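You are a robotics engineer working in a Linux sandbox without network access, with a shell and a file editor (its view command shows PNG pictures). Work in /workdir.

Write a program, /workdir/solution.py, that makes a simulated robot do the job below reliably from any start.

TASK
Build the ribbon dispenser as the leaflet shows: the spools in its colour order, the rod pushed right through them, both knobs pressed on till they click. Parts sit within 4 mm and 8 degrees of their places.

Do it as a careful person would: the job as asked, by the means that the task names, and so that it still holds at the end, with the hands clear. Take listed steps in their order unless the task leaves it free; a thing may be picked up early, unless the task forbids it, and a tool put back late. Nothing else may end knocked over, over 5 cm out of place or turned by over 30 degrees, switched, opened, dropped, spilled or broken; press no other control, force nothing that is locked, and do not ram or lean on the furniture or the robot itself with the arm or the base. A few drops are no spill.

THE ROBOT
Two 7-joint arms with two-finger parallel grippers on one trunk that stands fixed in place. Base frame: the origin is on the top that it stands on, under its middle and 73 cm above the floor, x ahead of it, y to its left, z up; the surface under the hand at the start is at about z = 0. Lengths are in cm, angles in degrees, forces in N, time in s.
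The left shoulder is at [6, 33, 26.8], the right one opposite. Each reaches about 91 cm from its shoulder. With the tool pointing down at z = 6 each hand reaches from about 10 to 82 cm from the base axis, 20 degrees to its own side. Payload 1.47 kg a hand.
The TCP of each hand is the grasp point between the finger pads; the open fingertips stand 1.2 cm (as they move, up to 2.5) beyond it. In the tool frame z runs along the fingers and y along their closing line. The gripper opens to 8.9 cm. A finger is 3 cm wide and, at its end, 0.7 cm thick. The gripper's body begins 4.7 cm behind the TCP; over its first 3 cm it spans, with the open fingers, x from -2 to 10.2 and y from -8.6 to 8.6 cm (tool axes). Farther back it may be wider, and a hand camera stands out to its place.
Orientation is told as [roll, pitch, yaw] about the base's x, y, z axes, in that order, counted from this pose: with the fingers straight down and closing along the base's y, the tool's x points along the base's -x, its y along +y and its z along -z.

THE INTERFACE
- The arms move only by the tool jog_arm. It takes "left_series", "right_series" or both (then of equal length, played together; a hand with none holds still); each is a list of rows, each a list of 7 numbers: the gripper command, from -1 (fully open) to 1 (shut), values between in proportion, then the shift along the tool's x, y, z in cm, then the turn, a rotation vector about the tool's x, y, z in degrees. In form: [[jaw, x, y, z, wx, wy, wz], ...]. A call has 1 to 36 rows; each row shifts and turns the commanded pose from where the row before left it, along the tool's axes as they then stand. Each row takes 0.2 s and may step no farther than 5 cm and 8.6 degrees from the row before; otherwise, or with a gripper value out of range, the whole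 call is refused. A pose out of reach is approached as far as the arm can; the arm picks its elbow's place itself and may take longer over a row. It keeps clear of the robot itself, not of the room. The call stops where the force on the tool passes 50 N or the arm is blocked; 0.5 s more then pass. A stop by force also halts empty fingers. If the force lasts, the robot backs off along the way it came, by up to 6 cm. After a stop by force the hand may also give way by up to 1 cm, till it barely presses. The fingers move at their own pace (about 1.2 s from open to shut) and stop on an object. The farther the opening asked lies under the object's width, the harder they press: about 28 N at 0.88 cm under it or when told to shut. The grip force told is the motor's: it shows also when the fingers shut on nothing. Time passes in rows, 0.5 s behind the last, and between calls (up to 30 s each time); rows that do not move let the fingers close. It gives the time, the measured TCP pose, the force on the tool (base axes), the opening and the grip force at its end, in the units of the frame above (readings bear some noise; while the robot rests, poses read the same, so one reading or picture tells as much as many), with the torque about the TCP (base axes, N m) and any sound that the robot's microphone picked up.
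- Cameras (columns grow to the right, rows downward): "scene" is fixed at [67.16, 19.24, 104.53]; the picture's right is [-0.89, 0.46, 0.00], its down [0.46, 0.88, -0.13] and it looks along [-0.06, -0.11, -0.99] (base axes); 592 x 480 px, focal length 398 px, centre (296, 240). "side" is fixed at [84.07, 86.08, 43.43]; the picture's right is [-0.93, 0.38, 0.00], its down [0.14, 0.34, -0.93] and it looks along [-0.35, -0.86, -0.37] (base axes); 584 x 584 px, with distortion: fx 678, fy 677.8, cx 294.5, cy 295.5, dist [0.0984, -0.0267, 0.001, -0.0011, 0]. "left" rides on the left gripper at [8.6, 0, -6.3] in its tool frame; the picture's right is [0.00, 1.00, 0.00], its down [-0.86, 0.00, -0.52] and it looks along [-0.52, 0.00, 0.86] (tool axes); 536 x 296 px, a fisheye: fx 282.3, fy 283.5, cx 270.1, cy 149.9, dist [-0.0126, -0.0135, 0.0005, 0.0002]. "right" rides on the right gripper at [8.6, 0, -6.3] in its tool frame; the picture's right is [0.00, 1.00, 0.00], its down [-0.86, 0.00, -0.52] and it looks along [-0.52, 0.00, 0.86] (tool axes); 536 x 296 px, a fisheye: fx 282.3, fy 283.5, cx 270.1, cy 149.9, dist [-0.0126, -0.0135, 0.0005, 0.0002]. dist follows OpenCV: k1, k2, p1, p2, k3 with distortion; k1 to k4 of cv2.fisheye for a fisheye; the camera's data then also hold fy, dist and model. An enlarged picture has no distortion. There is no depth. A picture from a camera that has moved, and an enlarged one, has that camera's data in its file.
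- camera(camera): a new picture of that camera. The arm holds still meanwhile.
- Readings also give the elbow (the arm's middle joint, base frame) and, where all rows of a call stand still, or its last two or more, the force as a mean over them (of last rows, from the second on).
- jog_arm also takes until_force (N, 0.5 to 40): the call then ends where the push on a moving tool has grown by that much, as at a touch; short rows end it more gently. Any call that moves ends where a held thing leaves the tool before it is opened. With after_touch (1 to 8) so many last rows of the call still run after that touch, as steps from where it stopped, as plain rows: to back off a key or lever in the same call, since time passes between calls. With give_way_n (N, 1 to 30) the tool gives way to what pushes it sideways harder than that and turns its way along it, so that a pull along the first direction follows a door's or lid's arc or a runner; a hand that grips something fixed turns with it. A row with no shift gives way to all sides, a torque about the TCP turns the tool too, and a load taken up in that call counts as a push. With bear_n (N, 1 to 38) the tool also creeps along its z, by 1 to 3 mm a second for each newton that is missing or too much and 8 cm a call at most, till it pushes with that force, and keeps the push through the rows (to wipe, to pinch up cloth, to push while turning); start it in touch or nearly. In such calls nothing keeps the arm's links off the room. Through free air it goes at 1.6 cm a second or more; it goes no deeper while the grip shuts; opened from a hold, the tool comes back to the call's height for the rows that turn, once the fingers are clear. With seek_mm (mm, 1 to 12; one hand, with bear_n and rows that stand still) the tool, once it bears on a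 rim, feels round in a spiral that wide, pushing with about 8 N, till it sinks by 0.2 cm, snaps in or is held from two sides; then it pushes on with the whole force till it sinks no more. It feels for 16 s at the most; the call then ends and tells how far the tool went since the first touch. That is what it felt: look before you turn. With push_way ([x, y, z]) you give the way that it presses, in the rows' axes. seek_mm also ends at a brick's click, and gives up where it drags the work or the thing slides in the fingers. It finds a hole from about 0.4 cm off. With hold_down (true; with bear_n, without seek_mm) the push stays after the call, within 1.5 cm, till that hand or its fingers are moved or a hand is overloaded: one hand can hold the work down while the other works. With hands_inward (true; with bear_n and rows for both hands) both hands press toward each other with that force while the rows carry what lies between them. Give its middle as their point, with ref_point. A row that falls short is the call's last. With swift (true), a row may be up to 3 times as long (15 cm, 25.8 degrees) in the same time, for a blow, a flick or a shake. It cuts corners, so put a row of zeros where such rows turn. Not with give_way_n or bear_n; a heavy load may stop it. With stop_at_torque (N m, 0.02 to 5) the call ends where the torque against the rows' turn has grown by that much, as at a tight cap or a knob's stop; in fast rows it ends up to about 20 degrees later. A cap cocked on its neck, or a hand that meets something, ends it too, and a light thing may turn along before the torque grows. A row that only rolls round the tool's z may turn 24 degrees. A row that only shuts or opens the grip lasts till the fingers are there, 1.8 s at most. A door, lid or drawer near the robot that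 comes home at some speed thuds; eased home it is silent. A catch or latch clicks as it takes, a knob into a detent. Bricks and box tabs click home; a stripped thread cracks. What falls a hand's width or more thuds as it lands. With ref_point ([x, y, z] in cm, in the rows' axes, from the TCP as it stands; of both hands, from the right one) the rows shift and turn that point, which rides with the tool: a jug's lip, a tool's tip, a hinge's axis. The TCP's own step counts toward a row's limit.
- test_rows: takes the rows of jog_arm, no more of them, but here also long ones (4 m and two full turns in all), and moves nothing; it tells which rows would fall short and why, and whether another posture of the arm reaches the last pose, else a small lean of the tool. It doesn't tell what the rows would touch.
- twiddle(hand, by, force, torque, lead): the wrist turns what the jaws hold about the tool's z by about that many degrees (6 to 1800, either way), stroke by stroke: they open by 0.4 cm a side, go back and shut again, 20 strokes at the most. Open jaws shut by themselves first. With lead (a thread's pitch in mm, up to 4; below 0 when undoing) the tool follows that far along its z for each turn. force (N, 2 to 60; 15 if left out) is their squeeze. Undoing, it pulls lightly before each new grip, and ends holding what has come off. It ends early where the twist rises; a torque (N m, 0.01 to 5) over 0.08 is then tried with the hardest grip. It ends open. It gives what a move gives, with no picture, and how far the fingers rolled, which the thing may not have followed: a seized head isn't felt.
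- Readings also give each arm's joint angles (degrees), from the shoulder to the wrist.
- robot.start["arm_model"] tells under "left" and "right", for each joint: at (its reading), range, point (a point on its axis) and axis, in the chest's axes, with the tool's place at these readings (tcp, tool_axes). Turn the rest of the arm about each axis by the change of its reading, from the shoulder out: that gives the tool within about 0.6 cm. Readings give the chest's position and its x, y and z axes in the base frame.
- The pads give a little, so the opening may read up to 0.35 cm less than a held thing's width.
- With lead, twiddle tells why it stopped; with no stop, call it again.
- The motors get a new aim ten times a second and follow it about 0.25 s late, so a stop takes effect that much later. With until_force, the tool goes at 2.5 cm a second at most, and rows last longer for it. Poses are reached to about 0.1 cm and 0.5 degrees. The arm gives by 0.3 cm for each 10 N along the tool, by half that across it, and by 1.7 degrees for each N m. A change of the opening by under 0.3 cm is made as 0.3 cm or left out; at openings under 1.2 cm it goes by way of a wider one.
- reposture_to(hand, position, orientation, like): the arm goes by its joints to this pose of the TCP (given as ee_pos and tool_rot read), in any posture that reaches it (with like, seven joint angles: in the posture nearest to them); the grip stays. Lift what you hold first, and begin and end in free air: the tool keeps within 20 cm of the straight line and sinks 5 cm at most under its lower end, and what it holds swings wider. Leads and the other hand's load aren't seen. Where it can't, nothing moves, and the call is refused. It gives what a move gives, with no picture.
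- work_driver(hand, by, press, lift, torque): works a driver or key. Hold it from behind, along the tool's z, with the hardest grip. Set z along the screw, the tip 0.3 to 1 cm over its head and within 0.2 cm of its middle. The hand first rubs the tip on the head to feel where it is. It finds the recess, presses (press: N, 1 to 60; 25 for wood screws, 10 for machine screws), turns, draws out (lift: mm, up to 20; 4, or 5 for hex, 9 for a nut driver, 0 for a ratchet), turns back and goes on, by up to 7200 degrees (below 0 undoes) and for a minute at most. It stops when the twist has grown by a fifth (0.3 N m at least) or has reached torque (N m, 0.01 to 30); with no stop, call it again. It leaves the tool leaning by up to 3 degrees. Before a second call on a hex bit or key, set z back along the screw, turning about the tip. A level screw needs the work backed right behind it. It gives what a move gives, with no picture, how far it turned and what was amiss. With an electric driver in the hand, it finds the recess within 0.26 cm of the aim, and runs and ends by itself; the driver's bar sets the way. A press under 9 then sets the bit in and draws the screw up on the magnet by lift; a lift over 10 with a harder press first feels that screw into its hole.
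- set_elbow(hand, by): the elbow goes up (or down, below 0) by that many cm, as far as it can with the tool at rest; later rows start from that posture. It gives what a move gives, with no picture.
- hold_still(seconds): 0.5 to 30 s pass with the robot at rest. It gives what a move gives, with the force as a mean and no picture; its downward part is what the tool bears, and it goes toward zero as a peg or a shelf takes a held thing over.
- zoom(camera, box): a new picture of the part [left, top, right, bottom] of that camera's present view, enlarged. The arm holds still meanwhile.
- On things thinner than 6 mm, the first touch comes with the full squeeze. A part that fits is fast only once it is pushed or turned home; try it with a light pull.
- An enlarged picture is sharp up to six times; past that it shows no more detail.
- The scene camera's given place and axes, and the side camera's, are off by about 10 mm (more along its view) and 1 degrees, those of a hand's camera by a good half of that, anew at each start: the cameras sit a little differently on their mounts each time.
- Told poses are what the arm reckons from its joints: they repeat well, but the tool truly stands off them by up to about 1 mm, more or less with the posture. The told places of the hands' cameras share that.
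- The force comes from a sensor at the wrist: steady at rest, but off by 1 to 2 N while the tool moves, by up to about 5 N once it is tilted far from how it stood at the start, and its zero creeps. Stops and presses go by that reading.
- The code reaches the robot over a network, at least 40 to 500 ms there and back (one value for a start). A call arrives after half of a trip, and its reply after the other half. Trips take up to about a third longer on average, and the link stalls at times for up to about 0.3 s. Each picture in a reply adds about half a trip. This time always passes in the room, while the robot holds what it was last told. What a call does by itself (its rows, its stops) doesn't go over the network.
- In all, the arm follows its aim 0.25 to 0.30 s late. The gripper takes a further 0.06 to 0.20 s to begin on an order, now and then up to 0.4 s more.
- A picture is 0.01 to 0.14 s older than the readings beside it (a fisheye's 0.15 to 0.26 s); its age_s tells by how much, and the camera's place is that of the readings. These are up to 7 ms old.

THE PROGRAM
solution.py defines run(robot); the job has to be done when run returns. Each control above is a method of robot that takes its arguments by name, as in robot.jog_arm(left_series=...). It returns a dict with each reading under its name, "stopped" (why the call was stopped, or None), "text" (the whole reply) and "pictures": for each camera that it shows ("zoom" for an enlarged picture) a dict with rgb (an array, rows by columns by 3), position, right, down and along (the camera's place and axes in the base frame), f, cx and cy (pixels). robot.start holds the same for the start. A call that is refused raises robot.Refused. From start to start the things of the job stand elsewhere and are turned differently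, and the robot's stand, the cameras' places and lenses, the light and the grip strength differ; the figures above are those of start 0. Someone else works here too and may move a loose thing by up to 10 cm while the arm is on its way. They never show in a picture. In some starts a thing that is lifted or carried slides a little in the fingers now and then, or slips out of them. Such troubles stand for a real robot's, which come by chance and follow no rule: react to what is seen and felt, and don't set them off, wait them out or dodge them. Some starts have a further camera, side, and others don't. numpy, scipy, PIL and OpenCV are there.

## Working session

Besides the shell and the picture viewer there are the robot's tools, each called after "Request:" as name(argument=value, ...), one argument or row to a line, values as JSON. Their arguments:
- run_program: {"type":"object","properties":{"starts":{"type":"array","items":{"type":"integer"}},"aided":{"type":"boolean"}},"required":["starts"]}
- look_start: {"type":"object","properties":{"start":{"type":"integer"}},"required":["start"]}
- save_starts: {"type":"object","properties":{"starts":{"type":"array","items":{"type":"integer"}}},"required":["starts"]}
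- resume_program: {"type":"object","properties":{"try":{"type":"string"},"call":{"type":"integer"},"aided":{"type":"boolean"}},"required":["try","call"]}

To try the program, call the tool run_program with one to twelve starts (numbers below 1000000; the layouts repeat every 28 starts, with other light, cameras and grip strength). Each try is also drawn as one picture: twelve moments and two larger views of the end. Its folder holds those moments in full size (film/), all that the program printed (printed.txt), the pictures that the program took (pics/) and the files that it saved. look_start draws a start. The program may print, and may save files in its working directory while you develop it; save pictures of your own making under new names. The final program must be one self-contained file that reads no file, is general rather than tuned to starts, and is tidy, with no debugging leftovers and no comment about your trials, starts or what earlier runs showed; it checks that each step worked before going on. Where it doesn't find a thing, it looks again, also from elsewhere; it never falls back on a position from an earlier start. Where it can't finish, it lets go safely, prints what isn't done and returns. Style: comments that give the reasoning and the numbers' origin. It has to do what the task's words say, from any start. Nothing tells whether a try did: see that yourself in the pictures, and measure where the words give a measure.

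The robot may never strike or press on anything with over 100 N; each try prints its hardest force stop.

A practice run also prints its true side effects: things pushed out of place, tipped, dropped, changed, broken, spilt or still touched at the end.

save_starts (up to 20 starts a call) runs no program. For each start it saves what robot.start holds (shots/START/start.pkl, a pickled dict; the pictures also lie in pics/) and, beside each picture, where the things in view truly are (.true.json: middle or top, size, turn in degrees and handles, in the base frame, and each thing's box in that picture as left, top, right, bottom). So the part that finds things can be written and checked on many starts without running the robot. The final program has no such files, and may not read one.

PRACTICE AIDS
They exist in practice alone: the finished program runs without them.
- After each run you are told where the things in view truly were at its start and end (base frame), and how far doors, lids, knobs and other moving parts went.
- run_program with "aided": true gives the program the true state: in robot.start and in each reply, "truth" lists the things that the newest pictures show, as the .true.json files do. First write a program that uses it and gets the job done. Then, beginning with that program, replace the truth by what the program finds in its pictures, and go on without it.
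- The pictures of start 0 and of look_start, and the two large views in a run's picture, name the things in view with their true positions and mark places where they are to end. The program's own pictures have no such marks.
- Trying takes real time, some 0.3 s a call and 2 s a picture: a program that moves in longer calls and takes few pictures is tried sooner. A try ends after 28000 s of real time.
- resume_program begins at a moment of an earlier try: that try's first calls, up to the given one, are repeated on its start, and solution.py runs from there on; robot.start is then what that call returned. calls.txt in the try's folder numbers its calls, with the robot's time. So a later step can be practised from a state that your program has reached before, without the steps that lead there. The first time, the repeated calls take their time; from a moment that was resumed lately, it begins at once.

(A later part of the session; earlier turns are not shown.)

```bash
cd /workdir && cat src/h_find.py
```

```text
# --------------------------------------------------------------------------------------------------
# Finding the base, the leaflet and the parts
# --------------------------------------------------------------------------------------------------

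CELL = 10  # of a search: within it a part looks much the same from the camera
OVER_THE_MAT = grid(range(-3, 20, CELL), range(-35, 36, CELL), [-BASE_HEIGHT])
ROUND_THE_MAT = grid(range(-21, 20, CELL), range(-45, 46, CELL), [-BASE_HEIGHT])
RIBBON_BAND = np.vstack([apply(turn(Y, spin), grid([2.31], spread(0.35, 0.35), [0])) for spin in range(0, 360, 10)])
SEEN = 0.4  # a fit of this quality is no chance: true ones have 0.55 to 0.85, false ones under 0.3


def read_order(view, board):
    """The colours in the leaflet's drawing from above, from the rod's tip to its handle; None if they aren't plain."""
    swatch = grid([0], spread(0.15, 0.15), spread(0.8, 0.4))
    paper, *colours = (view.colour(apply(board, spots))
                       for spots in [LEAFLET_PAPER, *[swatch + spot for spot in LEAFLET_SPOOLS]])
    if any(colour is None for colour in [paper, *colours]):
        return None
    names = name_ribbons(colours - paper + (0.85, 0, 0), list(RIBBONS))  # paper is that much brighter than the mat
    return list(names.values()) if len(names) == len(colours) else None


class Finder(Bench):
    def __init__(self, robot):
        super().__init__(robot)
        self.scene_fix = None  # from the scene camera's told pose to its true one

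    # ---- Views

    def overview(self):
        """The scene camera's view with the hands out of it, pieced together three times as large."""
        for hand in self.hands:
            self.park(hand)
        whole = self.robot.camera(camera="scene")["pictures"]["scene"]
        third = np.array(whole["rgb"].shape[1::-1]) / 3
        boxes = [np.r_[np.floor(third * tile), np.ceil(third * tile + third - 0.01)] for tile in np.ndindex(3, 3)]
        zooms = [self.robot.zoom(camera="scene", box=box.astype(int).tolist())["pictures"]["zoom"] for box in boxes]
        return View(mosaic(whole, zooms, 3), told_camera(whole))

    def high_views(self):
        """The hands' views from a height that is safe while nothing is known yet."""
        for aside, hand in itertools.product((5, 25), self.hands):
            self.away.discard(hand)
            hand.move(shift(55, aside * np.sign(hand.shoulder[1]), PARK_HEIGHT) @ FINGERS_DOWN)
            view = hand.look()
            self.park(hand)
            yield view

    def sweep(self):
        """The hands' views of the mat, piece by piece."""
        for x, y in itertools.product((12, -4), (-27, 0, 27)):
            spot = apply(self.base.frame, (x, y, 0))
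            hand = self.nearest_hand(spot)
            if self.go_and_see(hand, spot, self.yaws(0, 45, -45, 180), (-20, -30, 0), 34):
                yield hand.look()

    def surveys(self):
        """New views to search in. The scene camera's also tells whether the base or the leaflet has been moved."""
        if self.scene_fix is not None:
            view = self.overview()
            view.camera = self.scene_fix @ view.camera
            base = self.see_base(view, 0.01)
            if base.quality > SEEN and max(np.divide(apart(base.frame, self.base.frame), (0.25, 0.7))) > 1:
                self.move_base(base.frame @ inverse(self.base.frame))
            self.see_leaflet(view, self.leaflet[0].frame)
            yield view
        yield from self.sweep()

    # ---- The base and the leaflet

    def see_base(self, view, doubt):
        """The base in the scene camera's view, whose height and tilt may be off by doubt cm and degrees."""
        fits = []
        for guess in filter(None, (self.base, find_base(view))):
            frames = [pose(step * unit(guess.point - view.eye)) @ guess.frame @ turn(Z, spin)
                      for step in spread(4 * doubt, 1) for spin in spread(1, 0.5)]
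            fits.append(best_fit(BASE, frames, grid(spread(0.8, 0.1), spread(0.8, 0.1), [0]), [view],
                                 (1, 1, 2 * doubt, doubt, doubt, 1), self.things(self.base), blur=0.1))
        fit = max(fits, key=lambda fit: fit.quality)
        view.grey = mat_hue(view, fit.frame)
        return fit

    def set_leaflet(self, board, doubt=0):
        """While its place is in doubt, it stands in the way at all the corners of that range."""
        offsets = np.unique(grid((-doubt, doubt), (-doubt, doubt), [doubt / 2]), axis=0)
        self.leaflet = [Thing(shape, pose(offset) @ frame) for offset in offsets
                        for shape, frame in ((LEAFLET, board), (LEAFLET_FOOT, board @ LEAFLET_TO_FOOT))]

    def see_leaflet(self, view, guess):
        fit = best_fit(LEAFLET, [guess], grid(*[spread(2, 0.4)] * 3), [view], (1, 1, 1, 0.5, 0.5, 2), blur=0.25,
                       pivot=pose(guess[:3, 3]))
        log('leaflet', fit.quality, fit.point)
        fit = fit if fit.quality > SEEN else find_leaflet(view)
        if fit:
            self.set_leaflet(fit.frame)
        return fit

    def colour_order(self, views, board):
        """As the leaflet shows it in these views, or else from near by."""
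        def close_views():
            spot = apply(board, LEAFLET_SPOOLS[4])
            for hand in self.hands:
                if self.go_and_see(hand, spot, [heading(board[:3, 1]) + yaw for yaw in (-90, 90)], (15, 0), 32):
                    yield hand.look()

        for view in itertools.chain(views, close_views()):
            if (fit := self.see_leaflet(view, board)) and (colours := read_order(view, fit.frame)):
                return colours
        raise Mishap("the leaflet can't be read")

    # ---- The first survey

    def take_stock(self):
        view = self.overview()
        self.base.frame, board = (self.roughly(find, view) for find in (find_base, find_leaflet))
        self.ground = [Thing(shape, self.base.frame) for shape in (MAT, TABLE)]
        self.set_leaflet(board, doubt=2.5)  # as far as the scene camera's told pose may lead astray
        self.calibrate(self.hands[0])

        seen, views = self.see_base(view, 1), []
        log('align', seen.quality, difference(self.base.frame, seen.frame))
        if seen.quality > SEEN:
            self.scene_fix = self.base.frame @ inverse(seen.frame)
            view.camera, board, views = self.scene_fix @ view.camera, self.scene_fix @ board, [view]
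        self.parts = parts_in_order(self.colour_order(views, board))
        self.calibrate(self.hands[1])

        wanted = [RACK, RACK, PLATE_STAND, ROD_RESTS]
        for view in itertools.chain(views, self.sweep()):
            wanted = [holder for holder in wanted if not self.find_holder(view, holder)]
            self.find_loose_parts(view)
            if not wanted:
                break

    def roughly(self, find, view):
        for fit in filter(None, map(find, itertools.chain([view], self.high_views()))):
            return fit.frame
        raise Mishap("the base or the leaflet is nowhere to be seen")

    def find_holder(self, view, holder):
        """Notes the holder, and the parts that its slots are seen to hold; False if it isn't in view."""
        def contents(block):
            slots = [Thing(holder.part, block.frame @ pose(slot)) for slot in holder.slots]
            return [Fit(slot.shape, slot.frame, [view], (0.1, 0.1, 0.02, 0.3, 0.3, 1),
                        [*self.things(), block, *[other for other in slots if other is not slot]]) for slot in slots]

        fits = self.search(view, holder.filled, all_round(0, [0], 2.5, holder.sweep), OVER_THE_MAT, "beech")
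        log('holder', [(round(float(f.quality), 2), f.point) for f in fits[:2]])
        if not fits:
            return False
        # A rack fits nearly as well one slot farther on, but then an end slot is empty.
        self.holders.append(max((Thing(holder.shape, fit.frame) for fit in fits),
                                key=lambda block: sum(fit.quality for fit in contents(block))))
        fits = [fit for fit in contents(self.holders[-1]) if fit.quality > SEEN]
        log('  slots', [round(float(f.quality), 2) for f in fits])
        parts = [part for part in self.parts if part.shape is holder.part and part.frame is None]
        pairs = zip(parts, fits)
        if holder is RACK:
            paints = {part.paint: part for part in parts}
            mat = view.colour(apply(self.holders[-1].frame, grid((-4.5, 4.5), spread(9, 1), [0])))[0]
            colours = [view.colour(apply(fit.frame, RIBBON_BAND), fits + self.holders) - (mat, 0, 0) for fit in fits]
            pairs = [(paints[name], fits[index]) for index, name in name_ribbons(colours, list(paints)).items()]
        for part, fit in pairs:
            part.frame, part.home = fit.frame, inverse(self.base.frame) @ fit.frame
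        return True

    def find_loose_parts(self, view):
        for part in self.parts:
            if part.kind in (BARS, KNOBS) and part.frame is None:
                upright = [rest for rest in part.kind.rests if rest[2, 2] > 0.99]
                for fit in self.search(view, part.shape, upright, OVER_THE_MAT, part.paint)[:1]:
                    part.frame, part.home = fit.frame, inverse(self.base.frame) @ fit.frame
                    log('loose', part.name, fit.quality, fit.point)

    # ---- Searching

    def search(self, view, shape, lies, cells, paint, rise=0):
        """Where the shape is seen to lie in one of these ways, apart from all that is known; the surest first.

        It may lie on other things, up to rise cm nearer to the camera.
        """
        view.discount(self.things())
        offsets = grid(spread(CELL / 2 + 0.1, 0.3), spread(CELL / 2 + 0.1, 0.3), [0]) @ self.base.frame[:3, :3].T
        likely, tried, fits = [], [], []
        for cell in cells:
            cell = self.base.frame @ pose(cell)
            if view.shows(cell[:3, 3] + offsets).any():
                likely += scan(shape, [cell @ lie for lie in lies], offsets, [view], 0.18, paint=paint, peaks=2)[:20]
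        for _, frame in sorted(likely, key=lambda entry: -entry[0]):
            if len(fits) < 8 and sum(apart(frame, other)[0] < 1.5 for other in tried) < 2 and self.vacant(shape, frame):
                tried.append(frame)
                frame = self.on_top(shape, frame, unit(view.eye - frame[:3, 3]), rise)
                fits.append(Fit(shape, frame, [view], (0.3, 0.3, 0.03, 0.3, 0.3, 4), self.things(), 0.3, pose(frame[:3, 3])))
        view.discount([])
        log('  search', [round(float(f.quality), 2) for f in fits])
        return sorted((fit for fit in fits if fit.quality > SEEN), key=lambda fit: -fit.quality)

    def vacant(self, shape, frame):
        """Whether it may lie there: no known part that looks like it takes up a good share of its room."""
        skin = apply(frame, some_of(shape.skin, 60))
        return all(np.mean(part.distances(skin) < 0.1) < 0.35 for part in self.parts
                   if part.frame is not None and (part.shape is shape or part.paint == shape.paint))

    def on_top(self, shape, frame, ray, rise):
        """The pose, moved along the ray till it lies within no known thing."""
        skin = apply(frame, some_of(shape.skin, 60))
        free = (step for step in np.arange(0, rise, 0.3)
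                if all(thing.distance(skin + step * ray) > -0.25 for thing in self.things()))
        return pose(next(free, 0) * ray) @ frame

    def examine(self, part, guess, ray=None):
        """Looks from three sides whether the part is about there, or some way along the ray; notes how it lies."""
        bounds, skin = part.shape.bounds, some_of(part.shape.skin, 60)
        centre, views = apply(guess, bounds.centre), []
        hand = self.nearest_hand(centre)
        for roll in (-80, 0, 80):
            yaws = [heading(centre - hand.shoulder) + share * roll for share in (1, 0.5, 1.5)]
            if self.go_and_see(hand, centre, yaws, (0, -20, -40), 19 + 1.2 * bounds.half.max()):
                views.append(hand.look(surroundings(apply(guess, skin), 2)))
        if len(views) < 2:
            return False
        frames = [pose(centre, (self.base.frame @ lie)[:3, :3]) @ pose(-bounds.centre)
                  for lie in part.kind.rests + part.kind.leanings]
        frames = [frame for frame in frames if Thing(part.shape, guess).distances(apply(frame, skin)).max() < 2.2]
        depths = spread(0.9, 0.3)[:, None] * Z if ray is None else spread(2.7, 0.3)[:, None] * unit(ray)
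        offsets = (grid(spread(0.6, 0.2), spread(0.6, 0.2), [0]) + depths[:, None]).reshape(-1, 3)
        fit = best_fit(part.shape, [guess, *frames], offsets, views, (0.5, 0.5, 0.5, 10, 10, 10), self.things(), tries=8)
        log('examine', part.name, fit.quality, difference(self.base.frame, fit.frame))
        colours = [view.colour(apply(fit.frame, part.shape.painted), [fit, *self.things()]) for view in views]
        hue, slack = PAINTS[part.paint]
        log('   colours', colours)
        if (fit.quality < SEEN or not self.vacant(part.shape, fit.frame)
                or all(colour is None or np.linalg.norm(colour[1:] - hue) > slack + 0.12 for colour in colours)):
            return False
        part.frame = fit.frame
        return True

    def locate(self, part):
        """Finds a part that may have been moved or have fallen."""
        kind, last, part.frame, tried = part.kind, part.frame, None, []
        if last is not None and self.examine(part, last):
            return
        for count, view in enumerate(self.surveys()):
            for lies, paint in ((kind.rests, part.paint), (kind.leanings, part.paint), (kind.rests, None)):
                for fit in self.search(view, part.shape, lies, ROUND_THE_MAT, paint, rise=9)[:3]:
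                    if all(apart(fit.frame, other)[0] > 1.5 for other in tried):
                        tried.append(fit.frame)
                        if self.examine(part, fit.frame, fit.point - view.eye):
                            return
            # Between its neighbours, little of it shows from far.
            if count == 0 and any(self.examine(part, self.base.frame @ place)
                                  for place in (part.seat, part.home) if place is not None):
                return
        raise Lost(f"the {part.name} is nowhere to be seen")
```

```bash
cd /workdir && sed -n 1,230p src/i_job.py
```

```text
# --------------------------------------------------------------------------------------------------
# Building
# --------------------------------------------------------------------------------------------------

# Where to aim, in units of what a chamfer takes up: twice straight at the place, then at two rings round it.
AIMS = [(0, 0)] * 2 + [(radius * np.cos(angle), radius * np.sin(angle)) for radius, first in ((1, 90), (2, 0))
                       for angle in np.radians(first + np.array([0, 180, 60, 240, 120, 300]))]
LIGHT_TOUCH = 4   # N: above the sensor's error in motion, below the 6 N at which the mat begins to slide
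FIRM_TOUCH = 9    # N: slides a part down a chamfer
CLICK_FORCE = 42  # N: push fits take up to about 35 N; the arm stops itself at 50
PLAY = 0.35       # cm: as far beside its seat a part may be seen; the task allows 0.4
ROD_CLEAR = ROD_LENGTH + 1.2  # with the handle this far out, the tip is in plain sight before the first hole


class Builder(Finder):

    # ---- Choosing a grasp

    def plan(self, part, start, goal):
        """The hand, the grasp, and the tool's poses for taking the part and for setting it at the goal; or None."""
        def options(hand, frame, grasp):
            tools = [frame @ grasp.tool for frame in part.alike(frame)]
            return [(angle_between(tool[:3, 2], -Z), hand.lean_and_roll(tool)[1], tool) for tool in tools
                    if tool[2, 2] < -0.5 and hand.reaches(tool)]

        def usable(hand, tool, width, margin):
            if id(tool) not in checked:
                checked[id(tool)] = (
                    self.room(tool, width, part) > 0.1 and self.arm_fits(hand, tool)
                    and all(self.arm_fits(hand, shift(z=up) @ tool @ shift(z=-back)) for up, back in ((5, 0), (0, 5)))
                    and all(self.room(tool @ shift(z=-back), width + margin, part) > 0.1 for back in (0, 1.5, 3, 5)))
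            return checked[id(tool)]

        plans, checked = [], {}
        far_end = apply(goal, ROD_LENGTH * Y) if part.kind is RODS else start[:3, 3]
        open_side = self.base.frame[:3, :3] @ part.open_side
        to_seat = np.allclose(goal, self.base.frame @ part.seat)
        for hand, grasp in itertools.product(self.hands, part.kind.grasps):
            # Best are the nearer hand, upright fingers, a wrist far from its stops and a camera with a free view.
            cost = grasp.cost + np.linalg.norm(far_end - hand.shoulder) / 10
            plans += [(cost + (lean0 + lean1) / 10 + abs(roll1 - roll0) / 120 + (max(abs(roll0), abs(roll1)) / 150) ** 4
                       - 0.7 * place[:3, 0] @ open_side, hand, grasp, pick, place)
                      for (lean0, roll0, pick), (lean1, roll1, place)
                      in itertools.product(options(hand, start, grasp), options(hand, goal, grasp))]
        for cost, hand, grasp, pick, place in sorted(plans, key=lambda plan: plan[0]):
            # Leaning over the spools, the camera would see neither a plate's tenon nor its slot.
            blind = part.kind is PLATES and to_seat and place[:3, 2] @ open_side > 0.4 and place[:3, 0] @ open_side < 0
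            if not blind and usable(hand, place, grasp.width, 0.6) and usable(hand, pick, grasp.width, 1.2):
                log('plan', part.name, hand.side, cost, hand.lean_and_roll(pick), hand.lean_and_roll(place), len(plans), len(checked))
                return hand, grasp, pick, place
        return None

    def tool_for(self, hand, part, goal, near):
        """The tool's pose, near the given one, that brings the held part to the goal."""
        return part.nearest_alike(goal, near @ hand.load.frame) @ inverse(hand.load.frame)

    # ---- Close looks

    def measure(self, hand, part, doubt):
        """The part's exact place, from just over it. One view tells depth poorly: doubt is that of its known height."""
        skin = apply(part.frame, part.shape.skin)
        view = hand.look(surroundings(skin[np.linalg.norm((skin - hand.tool[:3, 3])[:, :2], axis=1) < 11], 0.7))
        fit = best_fit(part.shape, [part.frame], grid(spread(1, 0.1), spread(1, 0.1), spread(doubt, 0.2)), [view],
                       (0.5, 0.5, doubt, 0.3, 0.3, 3), self.things(part), blur=0.08, pivot=pose(part.point))
        log('measure', part.name, fit.quality, fit.point, difference(part.frame, fit.frame))
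        if fit.quality < SEEN:
            raise Mishap(f"the {part.name} isn't where it should be")
        part.frame = fit.frame

    def measure_load(self, hand):
        """How the held part sits. Between the flat pads it can only slide, or turn about their closing line.

        One view hardly tells a shift along the line of sight. So the plainest account is taken that no other clearly
        betters: the part sits as it was taken, or it has slid along the fingers, or it has slid some other way.
        """
        load = hand.load
        view = hand.look(apply(hand.tool, np.vstack([apply(load.frame, load.shape.skin), grid((-1, 5), (-3, 3), (0, 5))])))
        held, pivot = hand.tool @ load.frame, hand.tool @ shift(z=1.5)
        tilt = 0.01 if load.shape is ROD else 24  # the gleam on the rod would feign a tilt
        slack = np.array([0.3, 0.08, 0.3, 0.3, tilt / 8, 0.3])
        frames = [pivot @ turn(Y, angle) @ inverse(pivot) @ held for angle in spread(tilt, 2)]
        fit = Fit(load.shape, held, [view], slack * (1, 1, 0.01, 1, 1, 1), self.things(), 0.15, pivot)
        log(' load', fit.quality, difference(pivot, fit.frame @ inverse(held) @ pivot), hand.width)
        for sideways in (0.01, 1.5):
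            if sideways < 1 or fit.quality < 0.5:
                offsets = grid(spread(sideways, 0.1), [0], spread(1.5, 0.1)) @ hand.tool[:3, :3].T
                slid = best_fit(load.shape, frames, offsets, [view], slack * (sideways, 1, 1, 1, 1, 1), self.things(),
                                blur=0.08, pivot=pivot)
                if slid.quality > fit.quality + 0.08:
                    log(' slid', slid.quality, difference(pivot, slid.frame @ inverse(held) @ pivot))
                    fit = slid
        if fit.quality < SEEN or not hand.holding:
            raise Mishap("the held part isn't seen between the fingers")
        load.frame = inverse(hand.tool) @ fit.frame
        return view

    def measure_base(self, hand, views, mark, doubt=0.02):
        """The base has play in its cleats and the mat may creep: its place anew, and its heading, in doubt by so much.

        The mark is what is looked for: the base itself, or a part that sits on it without play.
        """
        screens = self.things(mark) + ([Thing(hand.load.shape, hand.tool @ hand.load.frame)] if hand.load else [])
        slack, pivot = (0.05, 0.05, 1e-4, 1e-4, 1e-4, doubt), pose(hand.tool[:3, 3])
        guess = hand.base @ inverse(self.base.frame) @ mark.frame
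        fit = Fit(mark.shape, guess, views, slack, screens, 0.07, pivot)
        moved = best_fit(mark.shape, [pivot @ turn(Z, spin) @ inverse(pivot) @ guess for spin in spread(2 * doubt, 0.25)],
                         grid(spread(0.6, 0.04), spread(0.6, 0.04), [0]), views, slack, screens, blur=0.03, pivot=pivot)
        log(' base', fit.quality, fit.count, difference(guess, fit.frame)[[0, 1, 5]], moved.quality, difference(guess, moved.frame)[[0, 1, 5]])
        if moved.quality > fit.quality + 0.03:
            fit = moved
        if fit.quality > SEEN:
            self.move_base(fit.frame @ inverse(guess))
        elif fit.quality < 0.2 and fit.count > 80:
            raise Mishap("the base isn't where it was")

    # ---- Taking and setting down

    def pick(self, hand, part, grasp, tool):
        hand.opening = grasp.width + 1.2
        self.travel(hand, tool @ shift(z=-5))
        before = part.frame
        self.measure(hand, part, 0.02)
        tool = part.nearest_alike(part.frame, before) @ inverse(before) @ tool
        stopped = (hand.feel(tool @ shift(z=-4), tool @ shift(z=-0.6), force=6, step=0.5)
                   or hand.feel(tool, force=6, step=0.2))
        log(' at', stopped, difference(tool, hand.tool), hand.force)
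        if apart(hand.tool, tool)[0] > 0.4:
            raise Mishap(f"the fingers met something on the way to the {part.name}")
        if stopped:  # on the mat
            hand.move(shift(z=0.15) @ hand.tool)
        hand.set_opening(grasp.width - 1.0)
        log(' grip', hand.width, hand.force)
        if not -0.4 < hand.width - grasp.width < 0.2:  # the pads give
            hand.set_opening(grasp.width + 1.2)
            raise Mishap(f"the fingers missed the {part.name}")
        hand.load, part.frame = Thing(part.shape, inverse(hand.tool) @ part.frame), None

    def lift(self, hand, part):
        if hand.feel(shift(z=2.5) @ hand.aim, force=FIRM_TOUCH + 3, step=0.5):
            self.let_go(hand, part)
            raise Mishap(f"the {part.name} is stuck")

    def lower(self, hand, part, seat, place):
        """Sets the held part into its pocket or on to its pins: by sight, and then by feel."""
        def height():
            return part.off(hand.tool @ hand.load.frame, hand.base @ seat)[1]

        up, lever = shift(z=part.kind.hover), part.shape.bounds.half.max()
        mark = next((other for other in self.parts if other.kind is BARS and other.done), self.base)  # it hides the base
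        place = self.tool_for(hand, part, hand.base @ seat, place)
        self.travel(hand, shift(z=1.5) @ up @ place)
        for x, y in AIMS:
            if hand.feel(up @ place, force=6, step=0.4):  # it has slid down in the fingers
                hand.move(shift(z=0.7) @ hand.tool)
            self.measure_base(hand, [self.measure_load(hand), hand.look()], mark)
            goal = hand.base @ shift(0.13 * x, 0.13 * y) @ seat @ turn(Z, 0.5 * x * np.sign(y))
            place = self.tool_for(hand, part, goal, place)
            hand.settle(up @ place, lever)
            log(' hover', difference(up @ place, hand.tool))
            touched = hand.feel(shift(z=-0.3 - part.kind.hover) @ hand.aim, force=LIGHT_TOUCH, step=0.15)
            log(' down', touched, height(), difference(place, hand.tool), hand.force)
            if height() > 0.2:
                hand.press(FIRM_TOUCH, floor=place[2, 3] + 0.2)
                self.measure_load(hand)
                log(' pressed', height())
            elif not touched:
                self.measure_load(hand)
            if height() < part.kind.caught:
                return
        raise Mishap(f"the {part.name} doesn't go in")

    def let_go(self, hand, part):
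        part.frame, hand.load = hand.tool @ hand.load.frame, None
        hand.set_opening(hand.width + 0.65)
        hand.move(hand.tool @ shift(z=-5), step=1.0)

    # ---- The rod

    def strung(self, frame):
        """The spools and plates that a rod in this pose passes through."""
        return [part for part in self.parts if part.kind in (SPOOLS, PLATES) and part.frame is not None
                and Thing(ROD, frame).distance(part.point[None]) < 1.2]

    def point_rod(self, hand, tip):
        """Notes that the held rod points at this place."""
        hand.load.frame = hand.load.frame @ swing(-Y, apply(inverse(hand.tool @ hand.load.frame), tip))

    def sight_tip(self, hand, rod):
        """The rod's tip is out of its own hand's sight, so the other hand looks how it stands to the first hole."""
        helper, plate = next(other for other in self.hands if other is not hand), self.parts[self.parts.index(rod) - 1]
        tip = helper.base @ inverse(hand.base) @ hand.tool @ hand.load.frame @ shift(y=-ROD_LENGTH)
        views = [helper.look(surroundings(tip[:3, 3] - tip[:3, 1], 2.5))
                 for yaws, pitches in (((30, 15, 45, 150), (20, 5)), ((100, 80, 120, 150), (0, -15)))
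                 if self.go_and_see(helper, tip[:3, 3], self.yaws(*yaws), pitches, 19, alone=False)]
        self.park(helper)
        if len(views) < 2:
            return
        hole = best_fit(PLATE, [helper.base @ plate.seat], grid(*[spread(0.3, 0.06)] * 3), views,
                        (0.1, 0.1, 0.1, 0.3, 0.3, 0.3), self.things(plate), blur=0.05)
        seen = best_fit(ROD_TIP, [tip], grid(spread(1, 0.1), spread(0.5, 0.1), spread(2, 0.1)) @ tip[:3, :3].T, views,
                        (0.2, 0.2, 0.2, 0.1, 0.1, 0.1), self.things(), blur=0.06)
        log(' tip', hole.quality, difference(helper.base @ plate.seat, hole.frame)[:3], seen.quality, difference(tip, seen.frame)[:3])
        for k, view in enumerate(views): save_view(view, [hole, seen], f'tip{self.robot.n}_{k}')
        if min(hole.quality, seen.quality) > SEEN:
            self.point_rod(hand, (hand.base @ plate.seat)[:3, 3] + seen.point - hole.point)

    def thread(self, hand, rod, place):
        """Pushes the rod through the row, a hand's width at a time, till its handle meets the plate.

        It goes in without force. Where it doesn't, it is drawn right out and aimed anew.
        """
        def ends():
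            """The handle and the tip, from the mouth of the first hole: y is outward along the axis."""
            return apply(inverse(hand.base @ rod.seat) @ hand.tool @ hand.load.frame, [0 * Y, -ROD_LENGTH * Y])

        def tool(out, x=0, z=0):
            """With the handle on the axis and that far out, and the tip that far aside."""
            goal = hand.base @ rod.seat @ shift(y=out) @ swing(-Y, np.array([x, -ROD_LENGTH, z]))
            return self.tool_for(hand, rod, goal, place)

        if not self.strung(hand.tool @ hand.load.frame):
            self.lift(hand, rod)
            self.travel(hand, tool(ROD_CLEAR + 1))
            hand.move(tool(ROD_CLEAR), step=0.3)
        for misses, aim in enumerate(0.25 * np.array(AIMS[:6])):
            blocked = False
            while not blocked and ends()[0][1] > 1.2:
                if ends()[0][1] > 4:  # nearer, the plate hides the handle
                    self.measure_load(hand)
                tip = ends()[1]
```

```bash
cd /workdir && sed -n 230,450p src/i_job.py; cat off.py; cat devlog.py; cat build.sh ed.py flt.sh
```

```text
                tip = ends()[1]
                if tip[1] > 0:
                    hand.settle(tool(ROD_CLEAR), 10)
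                    self.sight_tip(hand, rod)
                elif tip[2] < -0.2:  # the holes bear it up
                    self.point_rod(hand, apply(hand.base @ rod.seat, (*tip[:2], -0.2)))
                out = ends()[0][1]
                blocked = hand.feel(tool(out, *aim), tool(max(out - 8, 0.8), *aim), force=LIGHT_TOUCH + misses / 2, step=0.2)
                log(' push', blocked, ends().round(2).tolist(), hand.force)
            if ends()[0][1] <= 1.2:  # the tip is out of the far plate
                blocked = hand.feel(tool(-0.25, *aim), force=LIGHT_TOUCH, step=0.06)
                log(' push', blocked, ends().round(2).tolist(), hand.force)
                return
            self.unthread(hand)
        raise Mishap("the rod doesn't go through")

    def unthread(self, hand):
        """Draws the held rod back along itself, out of all that it passes through."""
        rod = hand.tool @ hand.load.frame
        if parts := self.strung(rod):
            way = ROD_CLEAR + max(apply(inverse(rod), part.point)[1] + part.shape.bounds.half[1] for part in parts)
            if hand.feel(pose(way * rod[:3, 1]) @ hand.aim, force=FIRM_TOUCH, step=0.4):
                raise Mishap("the rod is stuck")

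    # ---- One part from its place to its seat

    def carry(self, part):
        lock = {SPOOLS: RODS, PLATES: RODS, BARS: KNOBS}.get(part.kind)
        if any(other.done and other.kind is lock for other in self.parts):
            raise Lost(f"the {part.name} sits askew and is locked in")
        seat, (hand, grasp, tool, place) = self.next_move(part)
        self.pick(hand, part, grasp, tool)
        if part.kind is RODS and seat is part.seat:
            self.thread(hand, part, place)
            self.let_go(hand, part)
        else:
            self.lift(hand, part)
            self.lower(hand, part, seat, place)
            self.let_go(hand, part)
            part.frame = part.nearest_alike(hand.base @ seat, part.frame)
            self.measure(hand, part, part.kind.caught)

    def next_move(self, part):
        """To its seat or, where no grasp serves both places, to a free place from which it can be taken further."""
        base, homes = self.base.frame, self.free_homes(part)
        for place in [part.seat, *homes]:
            if plan := self.plan(part, part.frame, base @ place):
                return place, plan
        for place in self.open_places(part) if self.plan(part, part.frame, part.frame) else ():
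            plan = self.plan(part, part.frame, base @ place)
            if plan and any(self.plan(part, base @ place, base @ further) for further in [part.seat, *homes]):
                return place, plan
        self.shove(part)
        raise Mishap(f"no grasp for the {part.name} where it lay")

    def shove(self, part):
        """With shut fingers, pushes a part that lies too near something out into the open."""
        def room(offset):
            return min(thing.distance(skin + offset + 0.3 * Z, 3) for thing in self.things(part))

        def free(tool):
            return hand.reaches(tool) and self.room(tool, 0, part) > 0.1 and self.arm_fits(hand, tool)

        hand, skin = self.nearest_hand(part.point), apply(part.frame, part.shape.skin)
        middle = (skin.min(0) + skin.max(0)) / 2
        pushes = [length * turn(Z, yaw)[:3, 0] for length in (4, 8, 12) for yaw in self.yaws(*range(0, 360, 15))]
        pushes = [push for push in pushes if all(room(offset) > -0.15 for offset in np.linspace(0, push, 9)[1:])]
        for push, aside, roll in itertools.product(sorted(pushes, key=room, reverse=True), (0, -1.2, 1.2), (90, -90)):
            behind = shift(((skin - middle) @ unit(push)).min() - 1.5, aside, fingertip(0) - 0.05)
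            start = pose(middle) @ turn(Z, heading(push)) @ behind @ turn(Z, roll) @ FINGERS_DOWN
            if all(free(pose(offset) @ start) for offset in np.linspace(0, push, 9)):
                hand.opening = 0
                self.travel(hand, shift(z=5) @ start)
                hand.set_opening(0)
                hand.feel(start, pose(push) @ start, force=LIGHT_TOUCH + 1)
                return

    def free_homes(self, part):
        """Where parts of its kind lay at first and none lies now."""
        kin = [other for other in self.parts if other.kind is part.kind]
        taken = [other.point for other in kin if other.frame is not None]
        return [other.home for other in sorted(kin, key=lambda other: other is not part) if other.home is not None
                and all(np.linalg.norm((self.base.frame @ other.home)[:3, 3] - point) > 1.5 for point in taken)][:3]

    def open_places(self, part):
        """A dozen ways for it to lie on the most open spot of the mat."""
        spots = grid(range(0, 18, 2), range(-30, 31, 2), [-BASE_HEIGHT])
        room = np.min([thing.distances(apply(self.base.frame, spots)) for thing in self.things(part)], axis=0)
        return [pose(spots[room.argmax()]) @ rest for rest in part.kind.rests[::len(part.kind.rests) // 13 + 1]]

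    def caught(self, part):
        """Whether it stands in its seat, though perhaps not all the way down."""
        beside, over = part.off(part.frame, self.base.frame @ part.seat)
        log(' off', part.name, beside, over)
        return beside < PLAY and over < part.kind.caught + 0.1

    def press_home(self, part, force):
        """With shut fingers on its top; their height tells whether it is down."""
        hand = self.nearest_hand(part.point)
        top = apply(hand.base @ part.seat, part.shape.painted.mean(0) * (1, 1, 0)
                    + (part.shape.bounds.centre + part.shape.bounds.half) * Z)
        tools = [pose(top + fingertip(0) * Z) @ turn(Z, yaw) @ FINGERS_DOWN for yaw in self.yaws(0, 180)]
        tool = min(filter(hand.reaches, tools), key=lambda tool: abs(hand.lean_and_roll(tool)[1]), default=tools[0])
        hand.opening = 0
        self.travel(hand, shift(z=2.5) @ tool)
        hand.set_opening(0)
        hand.feel(shift(z=-0.5) @ tool, force=LIGHT_TOUCH, step=0.2)
        log(' top', hand.tool[2, 3] - tool[2, 3], hand.force)
        if hand.tool[2, 3] < tool[2, 3] + part.kind.caught + 0.1:
            hand.press(force, floor=tool[2, 3] - 0.5)
        over = hand.tool[2, 3] - tool[2, 3]
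        log(' top', over, hand.clicks)
        hand.move(shift(z=4) @ tool, step=1.0)
        if abs(over) > 0.3:
            raise Mishap(f"the {part.name} isn't home")

    def install(self, part, sure=True):
        clicks = sum(hand.clicks for hand in self.hands)
        for attempt in range(7):
            log('==', part.name, attempt, 'call', self.robot.n, 't', self.robot.t)
            try:
                if not sure or part.frame is None:
                    self.locate(part)
                if not self.caught(part):
                    self.carry(part)
                if not self.caught(part):
                    raise Mishap(f"the {part.name} isn't in its place yet")
                if part.kind is KNOBS:
                    self.press_home(part, CLICK_FORCE)
                    if sum(hand.clicks for hand in self.hands) == clicks:
                        self.press_home(part, CLICK_FORCE + 3)
                elif part.kind is BARS or part.off(part.frame, self.base.frame @ part.seat)[1] > 0.25:
                    self.press_home(part, FIRM_TOUCH + 3 * attempt)
                part.frame, part.done = self.base.frame @ part.seat, True
                return
            except (Mishap, self.robot.Refused) as mishap:
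                log('MISHAP', mishap, self.robot.n)
                print(f"{part.name}: {mishap}")
                self.free_hands(part)
                sure = False
        raise Lost(f"the {part.name} can't be put in its place")

    def put_back(self, hand, part):
        for place in self.free_homes(part) + self.open_places(part):
            tool = self.tool_for(hand, part, hand.base @ place, hand.tool)
            if hand.reaches(tool) and self.arm_fits(hand, tool) and self.room(tool, hand.width + 0.6) > 0.1:
                return self.lower(hand, part, place, tool)

    def free_hands(self, part):
        """After a mishap: sets down what is still held, and rises out of the work."""
        for hand in self.hands:
            with contextlib.suppress(Mishap, self.robot.Refused):
                if hand.load and hand.holding:
                    if part.kind is RODS:
                        self.unthread(hand)
                    self.lift(hand, part)
                    self.put_back(hand, part)
            with contextlib.suppress(Mishap, self.robot.Refused):
                if hand.load and hand.holding:
                    hand.feel(shift(z=-hand.tool[2, 3]) @ hand.tool, force=LIGHT_TOUCH)
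            with contextlib.suppress(Mishap, self.robot.Refused):
                if hand.load:
                    self.let_go(hand, part)
                elif hand not in self.away:
                    hand.move(hand.tool @ shift(z=-4), step=1.0)

    # ---- The whole job

    def inspect(self, parts):
        """Looks along the base, takes its pose anew, and gives those of the parts that aren't seen in their seats."""
        hand, views = self.nearest_hand(apply(self.base.frame, ROD_LENGTH * Y)), []
        for y, yaw in ((-9, -35), (0, 0), (9, 35)):
            spot = apply(hand.base, (2, y, 1))
            if self.go_and_see(hand, spot, self.yaws(yaw, 0, -70, -110), (0, -20), 22):
                views.append(hand.look(apply(hand.base, grid((-4, 7), (y - 7, y + 7), [1]))))
        self.measure_base(hand, views, self.base, doubt=0.5)
        doubtful = []
        for part in parts:
            goal, slack, screens = hand.base @ part.seat, (0.2, 0.2, 0.2, 1, 1, 1), self.things(part)
            offsets = grid(spread(0.3, 0.1), spread(1.5 if part.kind is RODS else 0.3, 0.1), spread(0.3, 0.1))
            fit = max(Fit(part.shape, goal, views, slack, screens),
                      best_fit(part.shape, [goal], offsets @ goal[:3, :3].T, views, slack, screens, blur=0.08, tries=1),
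                      key=lambda fit: fit.quality)
            log(' inspect', part.name, fit.quality, fit.count, part.off(fit.frame, goal))
            if fit.quality < SEEN or max(part.off(fit.frame, goal)) > PLAY:
                doubtful.append(part)
        return doubtful

    def build(self):
        """In the leaflet's order, with a look at the work before the rod, after it, and at the end."""
        rod = next(index for index, part in enumerate(self.parts) if part.kind is RODS)
        for stage in (self.parts[:rod], [self.parts[rod]], self.parts):
            for part in stage:
                if not part.done:
                    self.install(part)
            for part in self.inspect(stage):
                part.done = False
                self.install(part, sure=False)


def run(robot):
    robot = Spy(robot)
    builder = Builder(robot)
    try:
        builder.take_stock()
        builder.build()
    except (Lost, Mishap, robot.Refused) as trouble:
        print(f"Stopped: {trouble}")
    for hand in builder.hands:
        with contextlib.suppress(Mishap, robot.Refused):
            builder.park(hand)
    left = [part.name for part in builder.parts if not part.done] if builder.parts else ["all of it"]
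    print(f"Not done: {', '.join(left)}." if left else "The dispenser is built.")
    log('END', robot.n, robot.t, [h.clicks for h in builder.hands])
exec(open('/workdir/pre.py').read())
def log(*a): print(*a)
def loadpic(j):
    p=json.load(open(j)); p['rgb']=np.ascontiguousarray(cv2.imread(j[:-4]+'png')[...,::-1]); return p
def scene_of(d,group=0):
    js=sorted(glob.glob(d+'/pics/*.json'),key=lambda j:int(j.split('/')[-1].split('_')[0])); js=[j for j in js if 'true' not in j]
    whole=loadpic([j for j in js if 'scene' in j][1]); groups=[];last=-9
    for j in js:
        if 'zoom' in j and json.load(open(j))['position']==whole['position']:
            n=int(j.split('/')[-1].split('_')[0])
            if n>last+1: groups.append([])
            groups[-1].append(j);last=n
    return whole,[loadpic(j) for j in groups[group]]
def true_base(s):
    T=json.load(open(f'/workdir/shots/{s%28}/pics/000_scene.true.json'))['things']
    bar=[t for t in T if 'bar' in t['name']][0]
    return shift(*bar['centre'][:2],3.3)@turn(Z,bar['yaw']-90)@shift(-18.93),T
import ast
sys.path.insert(0,"/workdir")
from pic import pic
def calls(d):
    f=open(d+'/calls.pkl','rb');C=[]
    while 1:
        try:C.append(pickle.load(f))
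        except EOFError:return C
def calib(d,side):
    l=[l for l in open(d+'/log.txt') if l.startswith('calib '+side)][0]
    v=np.array(ast.literal_eval(l[l.index('['):l.index(']')+1]));h=float(l.split('] ')[1].split()[0])
    return v[:6],shift(v[6],v[7],h)@turn(Z,v[8])
def hand_view(d,call):
    "the View of a hand picture of a logged run"
    p=loadpic(pic(d,call)[:-3]+'json'); r=[r for n,_,_,r in calls(d) if n==call-1][0]
    side=min(('left','right'),key=lambda s:np.linalg.norm(np.subtract(r[s+'_ee_pos'],p['position'])))
    ms=[]
    for n,name,k,q in calls(d):
        if name=='hold_still' and len(ms)<12:
            try: pp=json.load(open(pic(d,n+1)[:-3]+'json'))
            except: continue
            if np.linalg.norm(np.subtract(q[side+'_ee_pos'],pp['position']))<12:
                ms.append(inverse(pose(q[side+'_ee_pos'],Rotation.from_euler('xyz',q[side+'_tool_rot'],degrees=True).as_matrix()@TOOL_AT_ZERO))@told_camera(pp))
    told=ms[0]@nudge(np.mean([difference(ms[0],m) for m in ms],axis=0))
    tool=pose(r[side+'_ee_pos'],(told_camera(p)@inverse(told))[:3,:3]); m,B=calib(d,side)
    v=View(p,tool@told@nudge(m),tool,[Thing(finger_screen(round(r[side+'_width'],1)),tool)]); v.base=B; v.side=side
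    return v
def tool_of(q,side): return pose(q[side+'_ee_pos'],Rotation.from_euler('xyz',q[side+'_tool_rot'],degrees=True).as_matrix()@TOOL_AT_ZERO)
def exact_view(d,call):
    "needs shots/<start>"
    st=pickle.load(open('/workdir/shots/%s/start.pkl'%d.split('start')[-1],'rb'))
    p=loadpic(pic(d,call)[:-3]+'json'); r=[r for n,_,_,r in calls(d) if n==call-1][0]
    side=min(('left','right'),key=lambda s:np.linalg.norm(np.subtract(r[s+'_ee_pos'],p['position'])))
    told=inverse(tool_of(st,side))@told_camera(json.load(open(pic(d,1 if side=='left' else 2)[:-3]+'json')))
    tool=pose(r[side+'_ee_pos'],(told_camera(p)@inverse(told))[:3,:3]); m,B=calib(d,side)
    v=View(p,tool@told@nudge(m),tool,[Thing(finger_screen(round(r[side+'_width'],1)),tool)]); v.base=B; v.side=side; return v
def zoom_calls(d): return [int(l.split()[0]) for l in open(d+'/calls.txt') if l.split()[0].isdigit() and l.split()[3]=='zoom']
def states(d):
    f=open(d+'/views.pkl','rb');C={}
    while 1:
        try: n,side,s=pickle.load(f); C[n]=(side,s)
        except EOFError:return C
class FakeRobot:
    def __init__(s,n): s.start=pickle.load(open(f'/workdir/shots/{n%28}/start.pkl','rb')); s.n=0
    def camera(s,camera): return s.start
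def restore(b,s):
    b.base.frame=s['base']; b.ground=[Thing(MAT,s['base']),Thing(TABLE,s['base'])]; b.scene_fix=s['scene_fix']
    b.leaflet=[Thing((LEAFLET,LEAFLET_FOOT)[i%2],f) for i,f in enumerate(s['leaflet'])]
    b.holders=[Thing([RACK,PLATE_STAND,ROD_RESTS][i].shape,f) for i,f in s['holders']]
    b.parts=parts_in_order(list(RIBBONS))
    for p,x in zip(b.parts,s['parts']): p.frame,p.home,p.done=x
    for h,x in zip(b.hands,s['hands']):
        h.__dict__.update(x); h.load=x['load'] and Thing([SPOOL,PLATE,ROD,BAR,KNOB][x['load'][0]],x['load'][1])
def at(d,call):
    "builder, hand, view at a look of a logged run"
    side,s=states(d)[call]; b=Builder(FakeRobot(int(d.split('start')[-1]))); restore(b,s)
    h=b.hands[side=='right']; p=loadpic(pic(d,call)[:-3]+'json')
    return b,h,View(p,h.tool@h.mount,h.tool,[Thing(finger_screen(round(h.width,1)),h.tool)],h.grey)
import pickle, time, traceback
np.set_printoptions(suppress=True, precision=2, linewidth=250)
_LOG = open('log.txt', 'w')
def log(*a):
    print(*[round(float(x), 2) if isinstance(x, (float, np.floating)) else 'STOP' if 'changed by as much' in str(x) else str(x).replace('np.float64', '').replace('array', '') for x in a], file=_LOG, flush=True)
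class Spy:
    def __init__(s, robot):
        s.r = robot; s.start = robot.start; s.Refused = robot.Refused; s.n = 0; s.truth = None; s.t = 0; s.pics = 0; s.wall = {}; s.f = open('calls.pkl', 'wb'); s.t0 = time.time()
    def __getattr__(s, name):
        f = getattr(s.r, name)
        def call(**k):
            t0 = time.time(); r = f(**k); s.n += 1; s.t = r.get('t', s.t)
            s.wall[name] = s.wall.get(name, 0) + time.time() - t0
            if r.get('truth'): s.truth = r['truth']
            if r.get('pictures'): s.pics += 1
            else:
                pickle.dump((s.n, name, k, {a: b for a, b in r.items() if a not in ('pictures', 'truth')}), s.f); s.f.flush()
                extra = [l for l in r['text'].split('\n') if l.strip() and not any(l.startswith(p) for p in ('t:', 'left_', 'right_', 'chest', 'truth', 'left joints allow', 'right joints allow', 'hardest press', 'stops so far')) and 'changed by as much' not in l]
                if extra: log('   #%d' % s.n, name, ' / '.join(extra)[:300])
            return r
        return call
def save_view(view, things, name, screens=()):
    im = np.exp(view.image @ np.linalg.inv(OPPONENT.T)) - 12
    im = np.ascontiguousarray(np.clip(im * 200 / np.percentile(im, 97), 0, 255).astype(np.uint8)[..., ::-1])
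    for t in things:
        P, n = view.edges(t, screens)
        for p in view.project(P): cv2.circle(im, tuple(np.round(p * 8).astype(int)), 8, (0, 255, 0), -1, cv2.LINE_AA, 3)
    cv2.imwrite(name + '.jpg', im)
_B = []
_init0 = Builder.__init__
def _init(self, robot):
    _init0(self, robot); _B.append(self)
Builder.__init__ = _init
_VF = open('views.pkl', 'wb')
def dump_state(b):
    return dict(base=b.base.frame, leaflet=[t.frame for t in b.leaflet], scene_fix=b.scene_fix, away=[h.side for h in b.away],
                holders=[([RACK.shape, PLATE_STAND.shape, ROD_RESTS.shape].index(h.shape), h.frame) for h in b.holders],
                parts=[(p.frame, p.home, p.done) for p in b.parts],
                hands=[dict(base=h.base, mount=h.mount, told_mount=h.told_mount, grey=h.grey, opening=h.opening, tool=h.tool, width=h.width,
                            load=h.load and ([SPOOL, PLATE, ROD, BAR, KNOB].index(h.load.shape), h.load.frame)) for h in b.hands])
_look0 = Hand.look
def _look(self, points=None):
    v = _look0(self, points)
    pickle.dump((self.robot.n, self.side, dump_state(_B[0])), _VF); _VF.flush()
    return v
Hand.look = _look
#!/bin/bash
# build.sh [devfile...]
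python3 - "$@" <<'P'
import glob,sys
parts=[open(f).read().rstrip('\n') for f in sorted(glob.glob('src/*.py'))+sys.argv[1:]]
open('solution.py','w').write('\n\n\n'.join(parts)+'\n')
P
python3 -c "import ast;ast.parse(open('solution.py').read())"
def sub(f,a,b):
    f='/workdir/src/'+f; s=open(f).read(); assert s.count(a)==1,(f,a,s.count(a)); open(f,'w').write(s.replace(a,b))
def span(f,a,b,new):
    f='/workdir/src/'+f; s=open(f).read(); i=s.index(a); j=s.index(b,i+1) if b else len(s); open(f,'w').write(s[:i]+new+s[j:])
#!/bin/bash
# flt.sh LOG FROM TO
sed -n "/$2/,/$3/p" $1/log.txt | grep -v "hardest\|repostured\|   press\|eased\|plan\| grip\| at \| colours" | sed 's/\(\.[0-9][0-9]\)[0-9]*/\1/g; s/  */ /g' | cut -c1-140
```

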